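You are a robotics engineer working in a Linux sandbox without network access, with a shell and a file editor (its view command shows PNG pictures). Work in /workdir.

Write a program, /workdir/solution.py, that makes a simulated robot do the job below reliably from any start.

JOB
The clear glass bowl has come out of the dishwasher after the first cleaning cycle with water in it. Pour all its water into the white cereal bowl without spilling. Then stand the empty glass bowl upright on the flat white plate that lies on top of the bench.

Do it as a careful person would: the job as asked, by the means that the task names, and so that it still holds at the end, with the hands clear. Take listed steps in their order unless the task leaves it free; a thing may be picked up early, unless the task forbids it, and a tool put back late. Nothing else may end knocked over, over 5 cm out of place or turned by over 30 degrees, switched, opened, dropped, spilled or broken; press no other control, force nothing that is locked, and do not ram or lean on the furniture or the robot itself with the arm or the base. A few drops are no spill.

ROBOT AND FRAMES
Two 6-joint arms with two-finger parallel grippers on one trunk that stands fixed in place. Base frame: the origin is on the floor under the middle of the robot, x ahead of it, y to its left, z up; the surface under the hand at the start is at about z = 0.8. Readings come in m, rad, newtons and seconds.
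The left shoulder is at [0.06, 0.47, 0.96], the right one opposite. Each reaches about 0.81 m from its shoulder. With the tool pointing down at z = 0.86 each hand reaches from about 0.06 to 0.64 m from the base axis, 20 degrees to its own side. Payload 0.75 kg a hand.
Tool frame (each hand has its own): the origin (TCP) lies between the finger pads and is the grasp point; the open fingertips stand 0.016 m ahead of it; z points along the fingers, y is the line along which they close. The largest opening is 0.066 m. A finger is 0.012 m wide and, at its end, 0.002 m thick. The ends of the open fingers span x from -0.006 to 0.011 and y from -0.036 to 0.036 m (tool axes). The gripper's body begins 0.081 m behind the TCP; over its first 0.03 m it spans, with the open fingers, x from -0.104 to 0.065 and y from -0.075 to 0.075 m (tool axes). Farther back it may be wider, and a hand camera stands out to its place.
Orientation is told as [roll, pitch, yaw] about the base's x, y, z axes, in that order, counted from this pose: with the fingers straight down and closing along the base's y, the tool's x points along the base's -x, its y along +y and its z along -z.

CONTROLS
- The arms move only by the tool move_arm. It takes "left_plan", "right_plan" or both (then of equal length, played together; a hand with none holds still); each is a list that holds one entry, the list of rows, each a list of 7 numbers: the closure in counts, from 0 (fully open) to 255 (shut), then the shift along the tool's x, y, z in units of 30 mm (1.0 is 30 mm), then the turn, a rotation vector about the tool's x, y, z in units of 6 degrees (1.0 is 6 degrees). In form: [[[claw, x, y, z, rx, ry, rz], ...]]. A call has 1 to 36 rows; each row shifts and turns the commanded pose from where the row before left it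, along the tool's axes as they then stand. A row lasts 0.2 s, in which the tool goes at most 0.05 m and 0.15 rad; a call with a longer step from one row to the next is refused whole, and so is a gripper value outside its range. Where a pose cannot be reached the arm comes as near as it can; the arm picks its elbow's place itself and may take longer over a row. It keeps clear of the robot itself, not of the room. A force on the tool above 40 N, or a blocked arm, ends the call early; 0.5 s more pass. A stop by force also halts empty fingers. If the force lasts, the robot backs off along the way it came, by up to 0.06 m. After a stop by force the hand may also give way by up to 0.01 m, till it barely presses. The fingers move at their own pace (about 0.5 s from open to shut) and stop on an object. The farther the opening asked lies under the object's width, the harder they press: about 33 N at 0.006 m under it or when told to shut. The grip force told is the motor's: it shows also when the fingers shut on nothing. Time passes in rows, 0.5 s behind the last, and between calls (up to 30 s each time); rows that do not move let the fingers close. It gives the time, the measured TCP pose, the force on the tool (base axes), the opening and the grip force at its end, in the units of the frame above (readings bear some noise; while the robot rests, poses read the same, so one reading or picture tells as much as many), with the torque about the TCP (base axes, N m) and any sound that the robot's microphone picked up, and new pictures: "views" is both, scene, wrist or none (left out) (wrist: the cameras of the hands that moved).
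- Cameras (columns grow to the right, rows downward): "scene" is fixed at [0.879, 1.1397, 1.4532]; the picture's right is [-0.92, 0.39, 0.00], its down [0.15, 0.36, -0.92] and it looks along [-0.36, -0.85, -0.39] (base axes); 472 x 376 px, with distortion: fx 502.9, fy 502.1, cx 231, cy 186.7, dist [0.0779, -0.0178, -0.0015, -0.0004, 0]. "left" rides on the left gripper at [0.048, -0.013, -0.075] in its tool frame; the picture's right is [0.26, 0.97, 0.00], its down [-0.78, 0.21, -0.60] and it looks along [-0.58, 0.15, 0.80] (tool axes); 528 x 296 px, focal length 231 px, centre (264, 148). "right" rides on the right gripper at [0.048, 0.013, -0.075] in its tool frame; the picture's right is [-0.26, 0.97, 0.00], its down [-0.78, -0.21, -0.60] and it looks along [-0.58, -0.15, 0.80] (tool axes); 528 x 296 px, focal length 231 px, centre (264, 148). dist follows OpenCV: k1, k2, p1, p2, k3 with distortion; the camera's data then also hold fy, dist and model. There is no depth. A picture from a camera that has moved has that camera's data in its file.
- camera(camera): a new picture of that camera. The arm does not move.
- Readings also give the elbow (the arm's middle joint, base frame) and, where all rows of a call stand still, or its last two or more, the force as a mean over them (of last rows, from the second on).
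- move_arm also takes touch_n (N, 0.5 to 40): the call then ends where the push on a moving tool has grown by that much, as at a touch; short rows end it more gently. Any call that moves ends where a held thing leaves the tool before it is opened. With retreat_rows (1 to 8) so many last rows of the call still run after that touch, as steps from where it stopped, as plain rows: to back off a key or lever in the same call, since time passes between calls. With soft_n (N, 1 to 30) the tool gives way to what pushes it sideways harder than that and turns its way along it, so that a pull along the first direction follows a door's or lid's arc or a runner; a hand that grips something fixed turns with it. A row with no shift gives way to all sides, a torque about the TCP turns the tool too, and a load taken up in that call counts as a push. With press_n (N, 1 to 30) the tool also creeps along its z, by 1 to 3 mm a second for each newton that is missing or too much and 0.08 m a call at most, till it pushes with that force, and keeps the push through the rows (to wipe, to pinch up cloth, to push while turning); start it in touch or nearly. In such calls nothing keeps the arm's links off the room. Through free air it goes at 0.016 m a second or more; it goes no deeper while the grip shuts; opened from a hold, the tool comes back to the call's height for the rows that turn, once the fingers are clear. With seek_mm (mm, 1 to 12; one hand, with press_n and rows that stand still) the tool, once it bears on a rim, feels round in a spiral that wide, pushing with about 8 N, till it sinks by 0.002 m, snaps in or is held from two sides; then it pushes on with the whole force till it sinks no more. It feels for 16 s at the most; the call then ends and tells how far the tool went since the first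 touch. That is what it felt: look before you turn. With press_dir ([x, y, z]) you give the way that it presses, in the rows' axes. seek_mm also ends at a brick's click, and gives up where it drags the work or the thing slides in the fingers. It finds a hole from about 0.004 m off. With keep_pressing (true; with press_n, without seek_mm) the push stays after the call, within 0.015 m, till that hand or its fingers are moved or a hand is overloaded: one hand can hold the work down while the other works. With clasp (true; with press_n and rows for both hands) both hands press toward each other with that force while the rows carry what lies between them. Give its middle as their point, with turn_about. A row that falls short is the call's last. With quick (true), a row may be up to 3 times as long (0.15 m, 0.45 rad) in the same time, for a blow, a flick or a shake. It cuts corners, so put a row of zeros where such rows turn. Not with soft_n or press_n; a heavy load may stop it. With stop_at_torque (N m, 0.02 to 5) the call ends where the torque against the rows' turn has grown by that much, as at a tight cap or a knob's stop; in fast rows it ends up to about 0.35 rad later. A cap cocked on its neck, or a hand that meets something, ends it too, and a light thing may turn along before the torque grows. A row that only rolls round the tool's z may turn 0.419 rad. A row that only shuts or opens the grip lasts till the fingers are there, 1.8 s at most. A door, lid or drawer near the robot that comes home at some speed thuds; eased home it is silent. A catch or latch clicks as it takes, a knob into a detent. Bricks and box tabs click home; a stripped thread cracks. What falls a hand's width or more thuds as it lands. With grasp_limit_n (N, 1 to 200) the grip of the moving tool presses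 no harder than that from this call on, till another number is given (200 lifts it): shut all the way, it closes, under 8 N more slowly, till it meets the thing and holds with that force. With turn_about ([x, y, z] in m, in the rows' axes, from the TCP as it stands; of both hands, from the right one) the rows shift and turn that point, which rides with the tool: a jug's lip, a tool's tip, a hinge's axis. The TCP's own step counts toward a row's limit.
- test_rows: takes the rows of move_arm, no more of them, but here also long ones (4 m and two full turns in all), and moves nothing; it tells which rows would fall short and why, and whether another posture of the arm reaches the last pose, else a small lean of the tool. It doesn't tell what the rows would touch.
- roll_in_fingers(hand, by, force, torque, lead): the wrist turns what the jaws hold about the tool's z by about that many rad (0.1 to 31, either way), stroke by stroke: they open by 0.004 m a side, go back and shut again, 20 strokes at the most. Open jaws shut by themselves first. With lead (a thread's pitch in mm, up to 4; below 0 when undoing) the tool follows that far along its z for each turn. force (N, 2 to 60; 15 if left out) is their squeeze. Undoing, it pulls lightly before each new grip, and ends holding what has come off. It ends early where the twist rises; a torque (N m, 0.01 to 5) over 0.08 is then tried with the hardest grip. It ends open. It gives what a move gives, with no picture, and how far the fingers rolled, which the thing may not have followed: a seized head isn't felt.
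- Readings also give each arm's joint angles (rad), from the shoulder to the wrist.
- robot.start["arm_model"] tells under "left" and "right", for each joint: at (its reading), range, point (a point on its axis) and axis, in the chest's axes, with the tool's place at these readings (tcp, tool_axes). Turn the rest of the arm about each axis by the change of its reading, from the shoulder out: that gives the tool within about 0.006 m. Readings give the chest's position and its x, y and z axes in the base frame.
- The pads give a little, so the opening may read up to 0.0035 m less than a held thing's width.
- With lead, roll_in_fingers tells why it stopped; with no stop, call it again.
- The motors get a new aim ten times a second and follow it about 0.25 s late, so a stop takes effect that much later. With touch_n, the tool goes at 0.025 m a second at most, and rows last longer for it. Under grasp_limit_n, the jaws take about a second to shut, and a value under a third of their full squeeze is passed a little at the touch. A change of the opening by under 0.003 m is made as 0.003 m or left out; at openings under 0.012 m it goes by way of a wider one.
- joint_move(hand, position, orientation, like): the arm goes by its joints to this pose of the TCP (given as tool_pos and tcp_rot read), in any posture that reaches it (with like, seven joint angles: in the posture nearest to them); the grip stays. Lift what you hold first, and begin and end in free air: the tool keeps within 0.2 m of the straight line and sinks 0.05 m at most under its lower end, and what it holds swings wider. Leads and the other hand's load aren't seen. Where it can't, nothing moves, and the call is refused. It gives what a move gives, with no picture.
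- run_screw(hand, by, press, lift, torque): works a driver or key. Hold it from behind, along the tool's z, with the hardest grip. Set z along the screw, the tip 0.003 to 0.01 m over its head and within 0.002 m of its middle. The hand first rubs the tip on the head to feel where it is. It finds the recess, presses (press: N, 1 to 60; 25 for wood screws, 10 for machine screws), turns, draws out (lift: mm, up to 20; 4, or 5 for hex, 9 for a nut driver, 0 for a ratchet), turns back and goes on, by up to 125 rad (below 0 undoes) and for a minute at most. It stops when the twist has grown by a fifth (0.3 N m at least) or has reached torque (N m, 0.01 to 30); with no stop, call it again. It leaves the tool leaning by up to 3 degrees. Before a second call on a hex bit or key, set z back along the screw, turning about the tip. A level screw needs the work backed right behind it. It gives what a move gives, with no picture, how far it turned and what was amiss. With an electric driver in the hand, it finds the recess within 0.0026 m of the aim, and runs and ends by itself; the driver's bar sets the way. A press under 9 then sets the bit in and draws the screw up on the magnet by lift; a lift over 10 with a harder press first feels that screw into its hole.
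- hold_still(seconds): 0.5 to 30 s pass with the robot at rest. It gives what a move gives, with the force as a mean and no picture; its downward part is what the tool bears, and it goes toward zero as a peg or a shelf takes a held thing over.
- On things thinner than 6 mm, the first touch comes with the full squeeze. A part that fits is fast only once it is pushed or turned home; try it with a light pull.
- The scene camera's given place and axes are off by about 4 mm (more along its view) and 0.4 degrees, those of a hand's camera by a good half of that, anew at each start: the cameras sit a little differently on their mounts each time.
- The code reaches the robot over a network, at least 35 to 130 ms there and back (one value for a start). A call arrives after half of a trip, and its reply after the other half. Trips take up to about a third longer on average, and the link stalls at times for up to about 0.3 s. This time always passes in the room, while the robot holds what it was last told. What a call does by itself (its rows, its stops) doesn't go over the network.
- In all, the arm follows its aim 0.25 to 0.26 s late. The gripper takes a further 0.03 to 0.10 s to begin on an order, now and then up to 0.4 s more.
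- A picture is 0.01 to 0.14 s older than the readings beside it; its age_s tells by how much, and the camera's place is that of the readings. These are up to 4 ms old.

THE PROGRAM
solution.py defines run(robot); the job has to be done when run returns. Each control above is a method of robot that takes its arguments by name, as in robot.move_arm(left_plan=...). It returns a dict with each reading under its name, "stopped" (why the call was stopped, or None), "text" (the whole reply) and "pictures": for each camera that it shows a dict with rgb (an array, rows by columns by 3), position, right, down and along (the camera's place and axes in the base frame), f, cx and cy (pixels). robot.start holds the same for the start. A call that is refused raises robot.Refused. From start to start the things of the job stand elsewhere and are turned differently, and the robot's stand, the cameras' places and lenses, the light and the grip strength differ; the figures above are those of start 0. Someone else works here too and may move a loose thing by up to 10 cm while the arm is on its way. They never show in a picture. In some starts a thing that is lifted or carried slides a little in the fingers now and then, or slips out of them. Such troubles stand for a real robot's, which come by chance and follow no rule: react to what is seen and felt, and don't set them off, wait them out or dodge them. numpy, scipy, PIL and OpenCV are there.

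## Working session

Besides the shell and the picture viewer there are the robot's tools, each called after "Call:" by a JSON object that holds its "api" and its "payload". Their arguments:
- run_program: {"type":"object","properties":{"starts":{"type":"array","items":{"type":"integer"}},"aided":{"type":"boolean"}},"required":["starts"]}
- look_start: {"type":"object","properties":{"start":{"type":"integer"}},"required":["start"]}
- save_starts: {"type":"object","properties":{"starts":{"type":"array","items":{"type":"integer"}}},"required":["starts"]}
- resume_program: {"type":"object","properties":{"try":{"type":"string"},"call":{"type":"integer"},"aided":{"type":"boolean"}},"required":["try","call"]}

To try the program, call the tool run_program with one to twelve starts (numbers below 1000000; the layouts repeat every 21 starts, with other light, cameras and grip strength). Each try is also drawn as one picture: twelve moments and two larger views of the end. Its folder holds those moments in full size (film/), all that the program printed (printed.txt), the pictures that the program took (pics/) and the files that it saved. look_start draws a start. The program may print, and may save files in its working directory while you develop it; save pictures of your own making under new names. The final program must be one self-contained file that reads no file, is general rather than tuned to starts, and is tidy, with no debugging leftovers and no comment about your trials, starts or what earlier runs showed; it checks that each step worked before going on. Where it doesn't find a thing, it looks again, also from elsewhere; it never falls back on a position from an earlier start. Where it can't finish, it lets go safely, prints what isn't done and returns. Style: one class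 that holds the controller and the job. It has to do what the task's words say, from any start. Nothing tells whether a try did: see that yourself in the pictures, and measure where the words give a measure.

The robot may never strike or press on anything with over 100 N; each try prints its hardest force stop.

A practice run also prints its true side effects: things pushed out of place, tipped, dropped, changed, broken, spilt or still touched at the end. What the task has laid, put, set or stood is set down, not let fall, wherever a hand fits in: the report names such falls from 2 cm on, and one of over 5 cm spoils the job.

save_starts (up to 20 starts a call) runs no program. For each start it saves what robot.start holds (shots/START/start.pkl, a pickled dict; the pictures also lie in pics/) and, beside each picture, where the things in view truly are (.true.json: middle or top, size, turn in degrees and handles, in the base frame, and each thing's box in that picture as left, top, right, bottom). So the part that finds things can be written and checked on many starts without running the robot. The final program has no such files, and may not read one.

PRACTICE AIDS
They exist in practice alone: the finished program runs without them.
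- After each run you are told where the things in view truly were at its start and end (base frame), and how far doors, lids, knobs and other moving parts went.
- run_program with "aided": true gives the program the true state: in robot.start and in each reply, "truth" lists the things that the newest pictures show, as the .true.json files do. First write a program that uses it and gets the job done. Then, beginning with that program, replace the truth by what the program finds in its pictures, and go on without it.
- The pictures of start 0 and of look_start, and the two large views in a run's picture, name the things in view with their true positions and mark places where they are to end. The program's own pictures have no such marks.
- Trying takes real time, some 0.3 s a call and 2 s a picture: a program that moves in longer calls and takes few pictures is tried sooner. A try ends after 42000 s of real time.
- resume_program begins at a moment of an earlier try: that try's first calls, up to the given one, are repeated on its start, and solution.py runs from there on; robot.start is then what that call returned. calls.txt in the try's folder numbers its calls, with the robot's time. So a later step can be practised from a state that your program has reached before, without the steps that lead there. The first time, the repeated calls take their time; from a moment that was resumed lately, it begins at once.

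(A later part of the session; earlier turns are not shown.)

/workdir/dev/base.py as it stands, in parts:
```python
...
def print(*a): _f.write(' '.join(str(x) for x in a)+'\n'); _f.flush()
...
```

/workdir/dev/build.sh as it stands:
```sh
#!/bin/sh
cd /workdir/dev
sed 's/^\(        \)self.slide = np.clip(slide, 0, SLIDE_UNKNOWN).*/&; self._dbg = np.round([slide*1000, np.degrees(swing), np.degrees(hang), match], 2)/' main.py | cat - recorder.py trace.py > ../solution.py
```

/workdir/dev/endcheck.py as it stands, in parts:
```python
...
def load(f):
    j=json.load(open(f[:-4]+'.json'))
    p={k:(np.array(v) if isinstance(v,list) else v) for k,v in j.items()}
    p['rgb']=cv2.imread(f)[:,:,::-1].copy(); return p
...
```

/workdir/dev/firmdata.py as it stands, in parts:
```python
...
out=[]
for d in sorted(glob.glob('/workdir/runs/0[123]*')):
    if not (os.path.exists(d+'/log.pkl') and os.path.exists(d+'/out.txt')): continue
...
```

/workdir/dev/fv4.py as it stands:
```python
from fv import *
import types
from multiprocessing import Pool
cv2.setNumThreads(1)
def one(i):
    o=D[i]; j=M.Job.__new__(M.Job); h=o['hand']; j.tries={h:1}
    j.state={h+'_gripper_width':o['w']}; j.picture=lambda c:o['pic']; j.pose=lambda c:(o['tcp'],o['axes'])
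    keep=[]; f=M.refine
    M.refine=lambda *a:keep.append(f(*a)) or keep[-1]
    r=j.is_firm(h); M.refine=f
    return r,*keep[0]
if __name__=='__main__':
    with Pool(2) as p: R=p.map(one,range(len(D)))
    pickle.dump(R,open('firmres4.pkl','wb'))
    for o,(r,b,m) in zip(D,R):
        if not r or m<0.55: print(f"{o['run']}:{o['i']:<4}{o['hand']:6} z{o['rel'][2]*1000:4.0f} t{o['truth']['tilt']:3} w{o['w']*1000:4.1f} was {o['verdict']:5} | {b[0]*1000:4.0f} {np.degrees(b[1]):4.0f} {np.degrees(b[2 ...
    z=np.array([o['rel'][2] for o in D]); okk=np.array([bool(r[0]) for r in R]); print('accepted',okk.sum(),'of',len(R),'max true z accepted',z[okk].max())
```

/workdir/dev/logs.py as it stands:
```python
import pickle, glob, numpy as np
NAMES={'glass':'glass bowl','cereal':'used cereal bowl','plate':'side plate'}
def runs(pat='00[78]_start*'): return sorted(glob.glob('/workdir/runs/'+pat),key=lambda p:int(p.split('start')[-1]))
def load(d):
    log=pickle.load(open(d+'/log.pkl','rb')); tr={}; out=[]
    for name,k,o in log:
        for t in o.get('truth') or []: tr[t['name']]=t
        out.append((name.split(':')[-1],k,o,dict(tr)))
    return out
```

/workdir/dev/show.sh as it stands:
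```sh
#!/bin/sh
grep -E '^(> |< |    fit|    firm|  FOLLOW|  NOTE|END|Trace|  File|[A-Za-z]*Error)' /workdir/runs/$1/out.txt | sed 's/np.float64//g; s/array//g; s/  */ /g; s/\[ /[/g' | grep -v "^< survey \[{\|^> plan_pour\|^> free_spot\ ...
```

View /workdir/dev/m1.png

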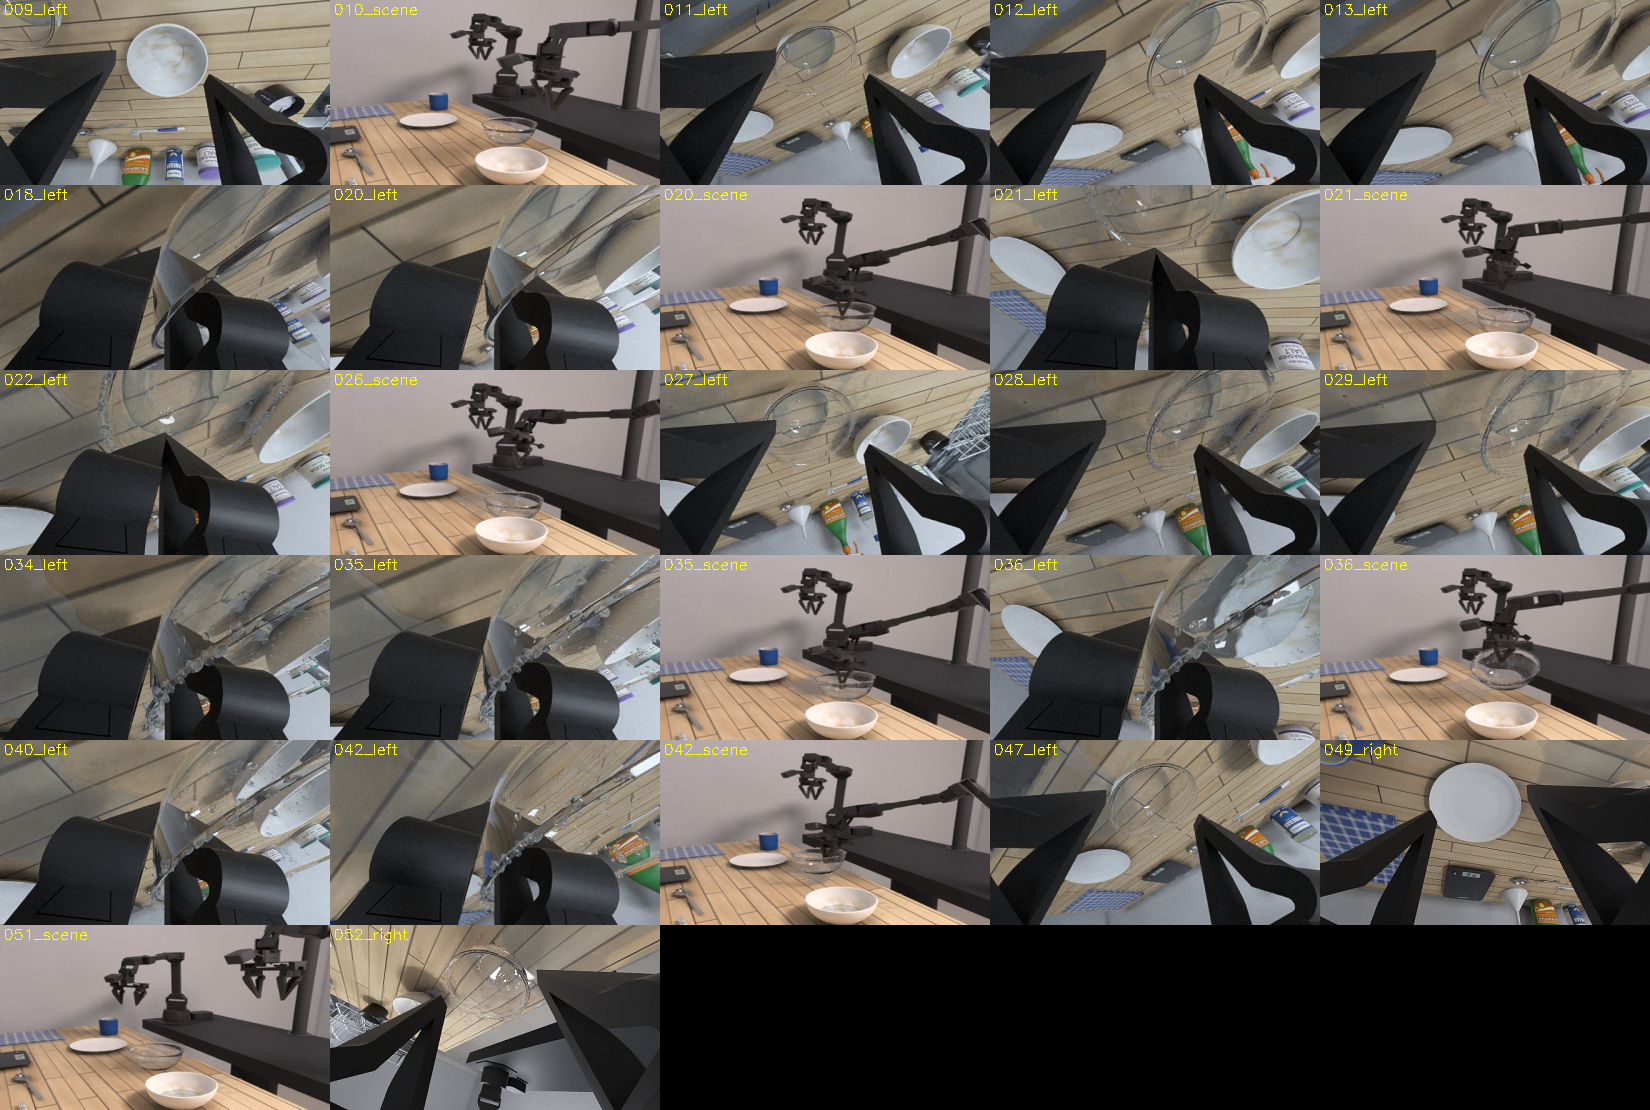

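View /workdir/dev/m2.png

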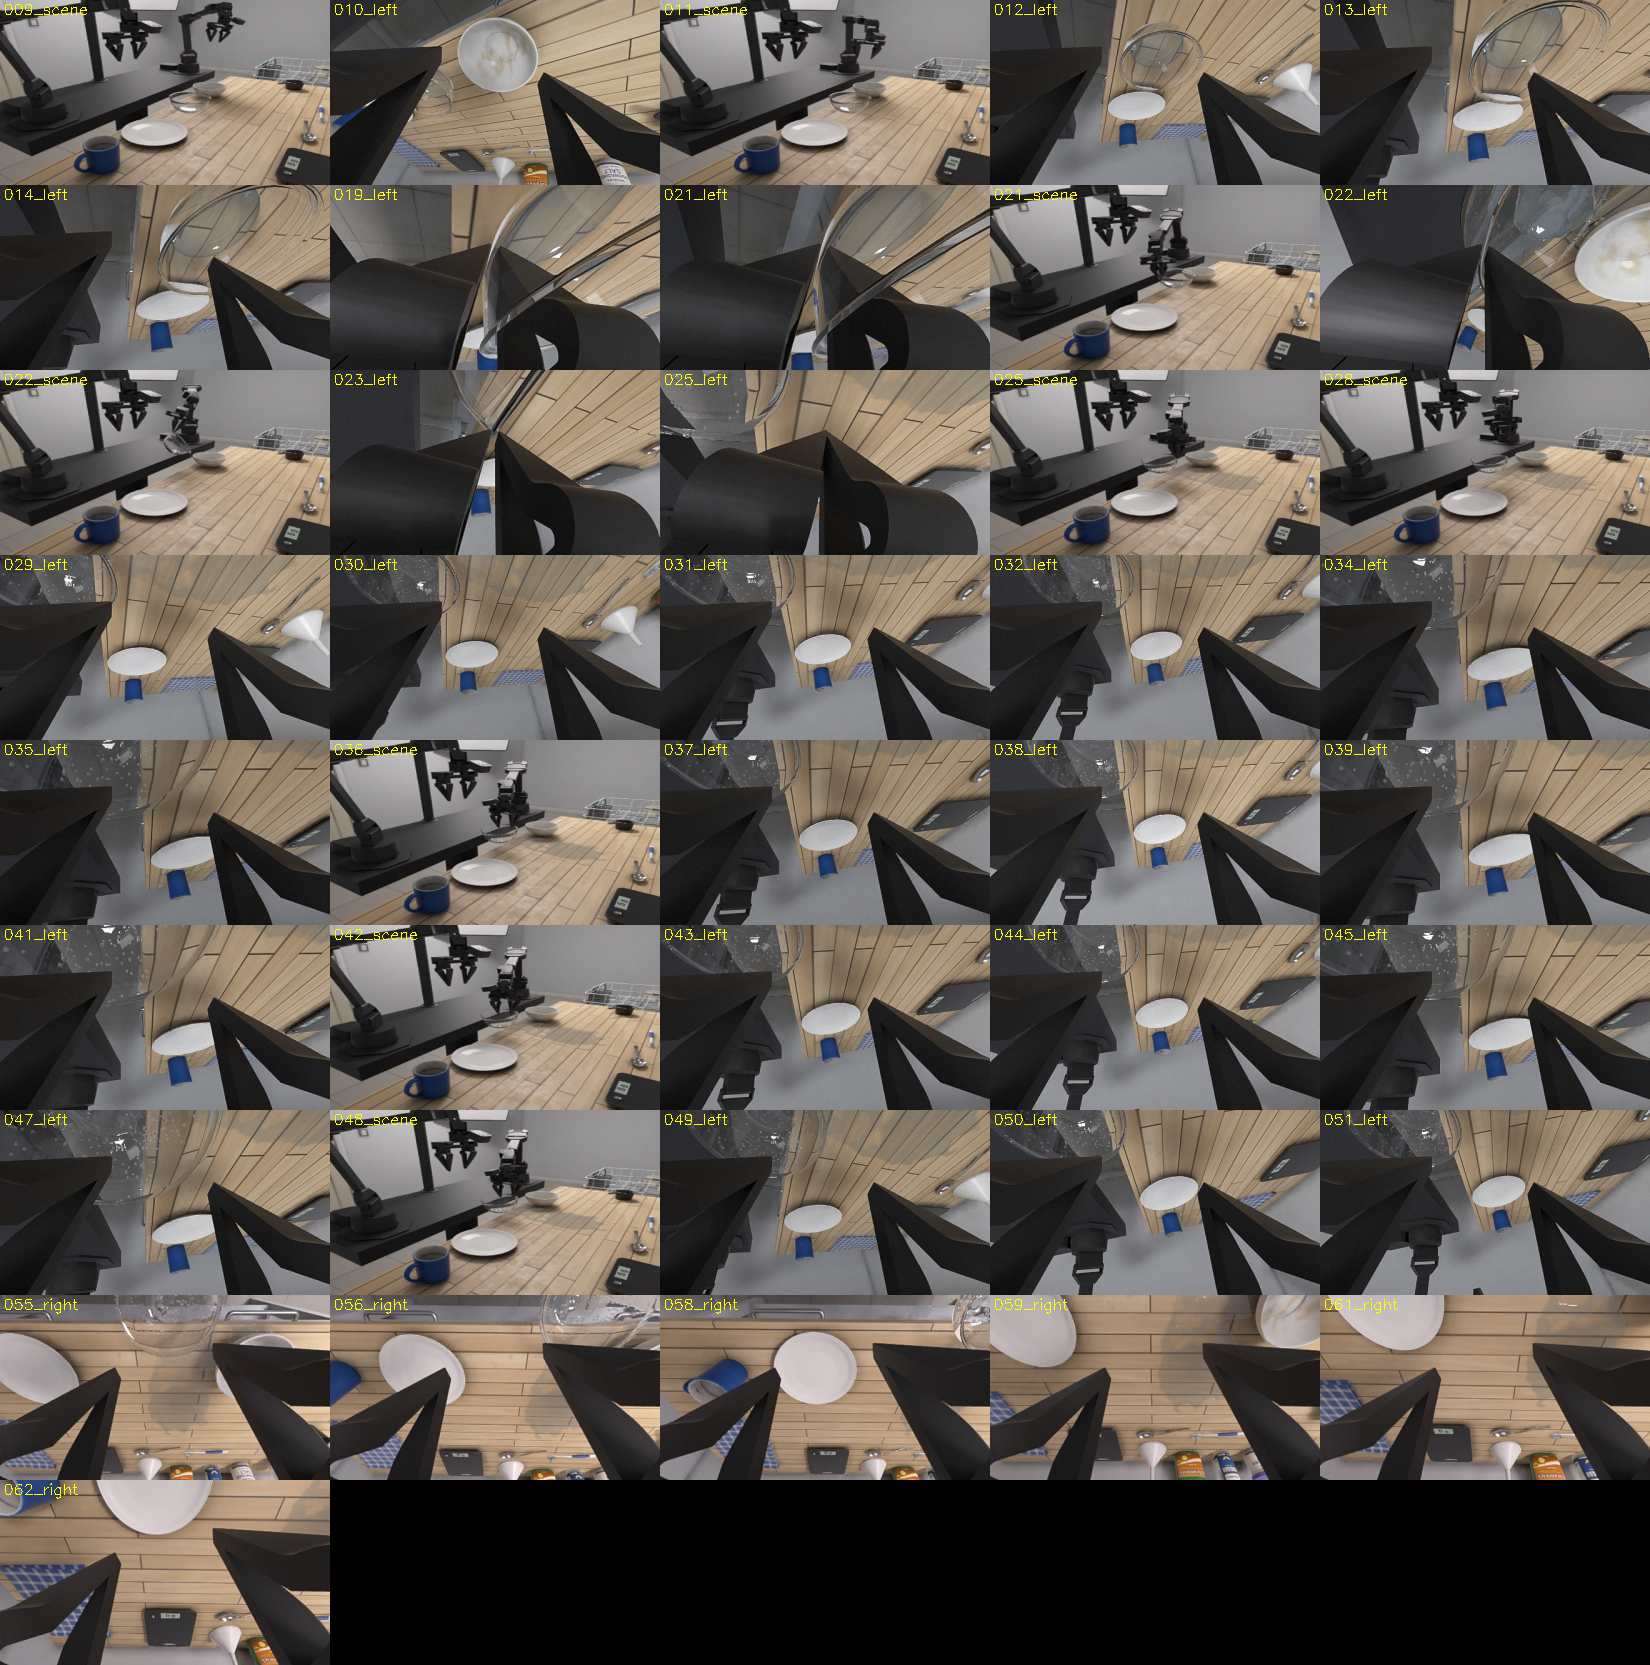

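```bash
cd /workdir; cat dev/slips.py | head -30; sh dev/build.sh
```

```text
import sys,glob,pickle,numpy as np
from kin import *
for f in sorted(glob.glob(f'../runs/{sys.argv[1]}_*/log.pkl')):
    L=pickle.load(open(f,'rb')); print(f.split('/')[2]); line=''
    for n,k,o in L:
        tag=n.split(':')[-1]
        h='left' if 'left_plan' in k else 'right'
        t=[t for t in o.get('truth',[]) if t['name']=='glass bowl']
        if not t or tag not in('shut','lift','lower'): continue
        t=t[0]; R=rpy(o[h+'_tcp_rot']); v=R.T@(np.array(t['centre'])-o[h+'_tool_pos'])*1000
        if tag=='shut':
            if line: print(line)
            line=f"  F{o[h+'_grasp_force']:.0f} x{v[0]:.0f} y{v[1]:.0f}: "
        line+=f"{v[2]:.0f}/{t['tilt']}°/{o[h+'_gripper_width']*1000:.1f} "
    print(line)
```

Call:
{"api": "run_program", "payload": {"starts": [3150,3151], "aided": true}}

```text
start 3150: the program ran to its end; ended at 137 s after 62 calls; force stops 0; side effects: none; picture: runs/041_start3150/film.png
truly, at the start (base frame, m): glass bowl middle [0.366, 0.075, 0.84], turned 41.0 degrees; used cereal bowl middle [0.498, 0.305, 0.834], turned -93.0 degrees; side plate middle [0.507, -0.241, 0.81], turned -47.0 degrees
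truly, at the end (base frame, m): glass bowl middle [0.514, -0.236, 0.846], turned -94.0 degrees; used cereal bowl middle [0.498, 0.305, 0.834], turned -93.0 degrees; side plate middle [0.507, -0.241, 0.81], turned -47.0 degrees; used mug middle [0.4, -0.468, 0.847], turned -90.0 degrees
truly, parts that move: right bench drawer slides from 0 (shut) to 420 (open) mm: 0 at the start, 0 to 0 on the way, 0 at the end; kitchen scale tare button slides from 0 (shut) to 2 (open) mm: -0 at the start, -0 to -0 on the way, -0 at the end; left bench drawer slides from 0 (shut) to 420 (open) mm: 0 at the start, 0 to 0 on the way, 0 at the end

start 3151: the program ran to its end; ended at 100 s after 44 calls; force stops 0; side effects: none; picture: runs/041_start3151/film.png
truly, at the start (base frame, m): glass bowl middle [0.372, -0.08, 0.84], turned 175.0 degrees; used cereal bowl middle [0.351, 0.141, 0.834], turned 162.0 degrees; side plate middle [0.394, -0.338, 0.81], turned 50.0 degrees; used mug middle [0.4, -0.568, 0.847], turned -90.0 degrees
truly, at the end (base frame, m): glass bowl middle [0.394, -0.326, 0.846], turned 78.0 degrees; used cereal bowl middle [0.351, 0.141, 0.834], turned 162.0 degrees; side plate middle [0.394, -0.338, 0.81], turned 50.0 degrees; used mug middle [0.4, -0.568, 0.847], turned -90.0 degrees
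truly, parts that move: left bench drawer slides from 0 (shut) to 420 (open) mm: 0 at the start, 0 to 0 on the way, 0 at the end; right bench drawer slides from 0 (shut) to 420 (open) mm: 0 at the start, 0 to 0 on the way, 0 at the end; kitchen scale tare button slides from 0 (shut) to 2 (open) mm: -0 at the start, -0 to -0 on the way, -0 at the end
```

```bash
cd /workdir; cp dev/main.py solution.py; for s in 3150 3151; do grep -E '^(    firm|  FOLLOW|> pour|< pour|> put_aside|> carry|> set_down|< has_moved True)' runs/041_start$s/out.txt | sed 's/np.float64//g; s/array//g; s/  */ /g' | cut -c1-190 | head -16; echo; done
```

```text
 firm 16 left True slide 5 [ 5.12 -0.77 0.12 0.76] w 0.0039 23.5 droop [ -2. 6. -28.] ctr [0.358, 0.081, 0.856] tilt 4 tool [14. 69. 18.]
> pour left [1.023 1.023 0. ] t 26.2
> carry left [0.397 0.134] 1.023 t 26.2
 firm 17 left True slide 4 [ 4.29 -0.96 1.77 0.78] w 0.0039 22.4 droop [ -3. 1. -21.] ctr [0.39, 0.146, 0.872] tilt 3 tool [14. 69. 18.]
 firm 18 left True slide 7 [ 6.82 -3.72 0.01 0.76] w 0.0039 22.7 droop [ 2. -2. -18.] ctr [0.431, 0.207, 0.955] tilt 31 tool [15. 65. 17.]
< pour True
 firm 21 left True slide 4 [ 4.35 -0.77 1.68 0.76] w 0.0039 22.9 droop [-0. 2. 0.] ctr [0.392, 0.147, 0.907] tilt 1 tool [13. 69. 18.]
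> carry left [0.41 0.08] 0.862 t 45.8
> set_down left t 47.5
 firm 55 right True slide 0 [-9.62 3.04 0.01 0.76] w 0.0076 22.9 droop [ -5. -5. -29.] ctr [0.44, 0.009, 0.85] tilt 5 tool [ 7. -59. 15.]
> carry right [ 0.507 -0.238] -0.831 t 120.8
 firm 56 right True slide 2 [ 1.58 -0.31 -0.02 0.77] w 0.0053 22.5 droop [-5. 1. -1.] ctr [0.507, -0.237, 0.902] tilt 5 tool [ 0. -64. 16.]
> set_down right t 126.6

 firm 16 left True slide 1 [ 0.76 -0.71 0. 0.8 ] w 0.0042 24.4 droop [ -3. 8. -33.] ctr [0.372, -0.062, 0.844] tilt 8 tool [23. 61. 21.]
> pour left [0.046 0.57 1.309] t 28.1
> carry left [ 0.315 -0.04 ] 0.046 t 28.1
 firm 17 left True slide 4 [ 3.97 -1.24 0.01 0.8 ] w 0.0045 24.2 droop [ -1. 4. -22.] ctr [0.314, -0.017, 0.859] tilt 7 tool [24. 58. 24.]
 firm 18 left True slide 3 [ 2.98 -0.4 0.03 0.8 ] w 0.0039 23.9 droop [-2. 4. -2.] ctr [0.228, 0.134, 0.978] tilt 39 tool [12. 50. 18.]
< pour True
 firm 22 left True slide 6 [ 5.53 -1.69 0. 0.8 ] w 0.0039 24.1 droop [-1. 3. 1.] ctr [0.313, -0.016, 0.884] tilt 8 tool [27. 58. 25.]
> carry left [ 0.41 -0.085] -0.484 t 53.5
> set_down left t 55.5
 firm 37 right True slide 2 [2. 0. 0. 0.79] w 0.0056 24.1 droop [ -4. -6. -22.] ctr [0.415, -0.075, 0.862] tilt 1 tool [ 8. -63. 17.]
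> carry right [ 0.393 -0.328] -0.776 t 85.0
 firm 38 right True slide 0 [-0.42 2.29 0.66 0.75] w 0.005 23.6 droop [-1. -0. -8.] ctr [0.39, -0.328, 0.887] tilt 2 tool [ 5. -59. 18.]
> set_down right t 89.4
```

```bash
cd /workdir/dev; sed -i "s#runs/0\[123\]\*#runs/0[1234]*#" firmdata.py; python3 firmdata.py | head -1; python3 fv4.py >/dev/null; python3 - <<'E'
import pickle,numpy as np,collections
D=pickle.load(open('firm.pkl','rb')); R=pickle.load(open('firmres4.pkl','rb'))
n=collections.Counter(); prev=None; lifts=[]
for o,(ok,b,m) in zip(D,R):
    ph={'take':'lift','carry':'carry','pour':'tilt','retrace':'pour+back'}[o['tag'].split('<')[2] if o['tag'].split('<')[1]=='follow' else o['tag'].split('<')[1]]
    n[ph,o['hand']]+=1; s=b[0]*1000
    if ph=='lift': lifts.append((s,o['hand'],o['run'],o['rel'][2]*1000))
    elif prev and prev[0]['run']==o['run'] and (s-prev[1]>7 or (o['rel'][2]-prev[0]['rel'][2])>.009):
        print(f"{o['run']}:{o['i']} {o['hand']} {ph}: slide {prev[1]:.0f} -> {s:.0f}; true z {prev[0]['rel'][2]*1000:.0f} -> {o['rel'][2]*1000:.0f}; w {o['w']*1000:.1f}; bottom {o['truth']['foot_top_z'][0]-.8:.3f}")
    prev=o,s
print(n); print(len({o['run'] for o in D}),'tries')
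for h in ('left','right'): print(h,np.sort([round(l[0]) for l in lifts if l[1]==h]))
print('bottom height over bench at tilt check',np.percentile([o['truth']['foot_top_z'][0]-.8 for o in D if 'pour' in o['tag'] and 'carry' not in o['tag'] and 'retrace' not in o['tag'] and o['run']>'029'],[0,25,50,75,100]))
print('bottom at pour start',np.percentile([o['truth']['foot_top_z'][0]-.8 for o in D if 'carry' in o['tag'] and o['hand']=='left' and o['run']>'029'],[0,25,50,75,100]))
E
grep -l "left the\|leaves the\|slipped\|thud" ../runs/*/out.txt | wc -l; grep -h "NOTE" ../runs/0[0-4]*/out.txt | grep -v "passed its limit" | cut -c1-230 | sed 's/NOTE [0-9]* //' | sort | uniq -c | sort -rn | head -12
```

```text
473 473
010_start0:20 left pour+back: slide 3 -> 11; true z 21 -> 28; w 3.5; bottom 0.042
010_start20:117 right carry: slide 12 -> 16; true z 21 -> 31; w 4.0; bottom 0.041
024_start14:37 right carry: slide 10 -> 7; true z 19 -> 29; w 5.1; bottom 0.051
024_start20:50 right carry: slide 7 -> 16; true z 23 -> 32; w 3.5; bottom 0.039
024_start5:37 right carry: slide 5 -> 12; true z 17 -> 32; w 5.8; bottom 0.044
024_start7:20 left pour+back: slide 19 -> 39; true z 32 -> 40; w 3.6; bottom 0.033
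025_start10:38 right carry: slide 13 -> 14; true z 22 -> 32; w 5.9; bottom 0.044
025_start13:17 left carry: slide 8 -> 1; true z 16 -> 42; w 22.4; bottom -0.023
025_start13:18 left tilt: slide 1 -> 19; true z 42 -> 25; w 5.3; bottom 0.052
025_start15:17 left carry: slide 0 -> 7; true z 14 -> 23; w 3.6; bottom 0.020
025_start3:21 left pour+back: slide -1 -> 7; true z 22 -> 24; w 4.6; bottom 0.046
025_start6:17 left carry: slide 0 -> 14; true z 18 -> 32; w 4.0; bottom 0.015
025_start7:17 left carry: slide 8 -> 57; true z 24 -> 58; w 3.7; bottom -0.003
025_start7:33 left pour+back: slide 8 -> 12; true z 20 -> 29; w 3.5; bottom 0.032
025_start8:17 left carry: slide 3 -> 12; true z 22 -> 28; w 5.5; bottom 0.024
028_start10:37 right carry: slide 15 -> 13; true z 19 -> 30; w 4.5; bottom 0.052
028_start16:29 left tilt: slide 13 -> 15; true z 16 -> 28; w 4.6; bottom 0.073
028_start3:16 left carry: slide 7 -> 37; true z 23 -> 30; w 4.3; bottom 0.009
028_start3:32 left pour+back: slide -1 -> 50; true z 20 -> 51; w 3.6; bottom 0.000
028_start41:61 right carry: slide 9 -> 16; true z 16 -> 37; w 4.2; bottom 0.044
028_start42:17 left carry: slide 5 -> 13; true z 20 -> 28; w 3.6; bottom 0.022
028_start42:21 left pour+back: slide 6 -> 17; true z 28 -> 31; w 3.6; bottom 0.038
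028_start8:17 left carry: slide 7 -> 40; true z 23 -> 27; w 4.6; bottom 0.016
029_start48:21 left pour+back: slide -1 -> 9; true z 17 -> 31; w 3.6; bottom 0.038
029_start49:16 left carry: slide 10 -> 40; true z 24 -> 44; w 4.4; bottom 0.016
029_start49:48 right carry: slide 8 -> 17; true z 21 -> 25; w 5.6; bottom 0.048
029_start52:61 right carry: slide 10 -> 10; true z 18 -> 29; w 3.6; bottom 0.039
029_start53:51 right carry: slide 1 -> 11; true z 21 -> 26; w 5.4; bottom 0.043
029_start58:92 left tilt: slide 19 -> 19; true z 16 -> 28; w 5.3; bottom 0.092
029_start60:37 right carry: slide -0 -> 12; true z 19 -> 25; w 3.6; bottom 0.041
030_start3:27 left carry: slide -15 -> -3; true z 11 -> 15; w 4.0; bottom 0.033
030_start3:31 left pour+back: slide -1 -> 14; true z 20 -> 32; w 4.0; bottom 0.047
030_start52:44 right carry: slide 8 -> 7; true z 11 -> 22; w 4.3; bottom 0.049
030_start58:18 left tilt: slide 6 -> 6; true z 5 -> 18; w 4.2; bottom 0.090
030_start58:37 right carry: slide 10 -> 17; true z 17 -> 24; w 3.4; bottom 0.047
030_start8:17 left carry: slide -7 -> 34; true z 15 -> 28; w 4.3; bottom 0.015
030_start8:30 left tilt: slide -9 -> 11; true z 12 -> 17; w 5.0; bottom 0.062
039_start2111:19 left carry: slide 16 -> 26; true z 20 -> 33; w 4.1; bottom 0.065
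039_start2111:32 left tilt: slide -1 -> 7; true z 10 -> 15; w 4.8; bottom 0.075
039_start2114:37 right carry: slide 5 -> 6; true z 16 -> 25; w 3.8; bottom 0.054
039_start2116:18 left tilt: slide 12 -> 12; true z 16 -> 29; w 3.6; bottom 0.080
039_start2117:21 left pour+back: slide 4 -> 11; true z 14 -> 25; w 3.4; bottom 0.037
039_start2117:37 right carry: slide 6 -> 12; true z 19 -> 29; w 3.4; bottom 0.039
039_start2118:25 left pour+back: slide 11 -> 19; true z 24 -> 27; w 3.6; bottom 0.041
039_start2120:51 right carry: slide 8 -> 8; true z 14 -> 28; w 6.0; bottom 0.041
039_start58:17 left carry: slide 16 -> 27; true z 18 -> 25; w 4.2; bottom 0.039
039_start58:30 left tilt: slide 11 -> 10; true z 10 -> 24; w 3.8; bottom 0.080
041_start3150:56 right carry: slide -10 -> 2; true z 15 -> 16; w 5.3; bottom 0.053
Counter({('lift', 'left'): 101, ('carry', 'left'): 83, ('lift', 'right'): 83, ('tilt', 'left'): 71, ('carry', 'right'): 68, ('pour+back', 'left'): 67})
67 tries
left [-15 -14 -13 -11 -11  -9  -9  -9  -8  -8  -7  -7  -7  -5  -5  -5  -1   0
   0   0   0   0   0   0   1   1   1   1   2   3   3   3   3   3   4   4
   4   4   5   5   5   6   6   6   6   6   6   7   7   7   7   7   7   7
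   7   7   8   8   8   8   8   8   9   9   9   9   9   9   9   9  10  10
  10  10  10  10  10  11  12  13  13  14  14  15  16  16  16  16  16  16
  17  18  18  18  19  20  20  21  22  22  24]
right [-10 -10  -9  -8  -6  -4  -3  -1  -1  -1  -1  -1  -1   0   0   0   0   1
   1   1   1   1   2   2   2   2   3   3   3   4   4   4   5   5   5   5
   5   5   5   5   5   6   6   6   6   6   6   6   7   7   7   7   7   7
   7   8   8   8   8   8   9   9   9   9   9   9   9  10  10  10  10  10
  10  10  11  11  12  12  13  13  15  16  19]
bottom height over bench at tilt check [0.062  0.0785 0.083  0.0915 0.116 ]
bottom at pour start [0.006 0.024 0.029 0.036 0.085]
2
     15   move_arm:follow<follow<take<g ['stops so far: 3, the hardest at 40 N']
     10   move_arm:follow<follow<release<set_down ['stops so far: 3, the hardest at 40 N']
      9   move_arm:down ['stops so far: 1, the hardest at 40 N']
      7   move_arm:follow<follow<travel<look ['stops so far: 3, the hardest at 40 N']
      5   move_arm:open ['stops so far: 1, the hardest at 40 N']
      5   move_arm:lower ['stops so far: 1, the hardest at 40 N']
      5   move_arm:follow<follow<settle<take ['stops so far: 3, the hardest at 40 N']
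      5   move_arm:follow<follow<set_down<g ['stops so far: 3, the hardest at 40 N']
      5   move_arm:after ['stops so far: 1, the hardest at 40 N']
      4   move_arm:park ['stops so far: 1, the hardest at 40 N']
      4   move_arm:follow<follow<carry<g ['stops so far: 3, the hardest at 40 N']
      4   move_arm:away ['stops so far: 1, the hardest at 40 N']
```

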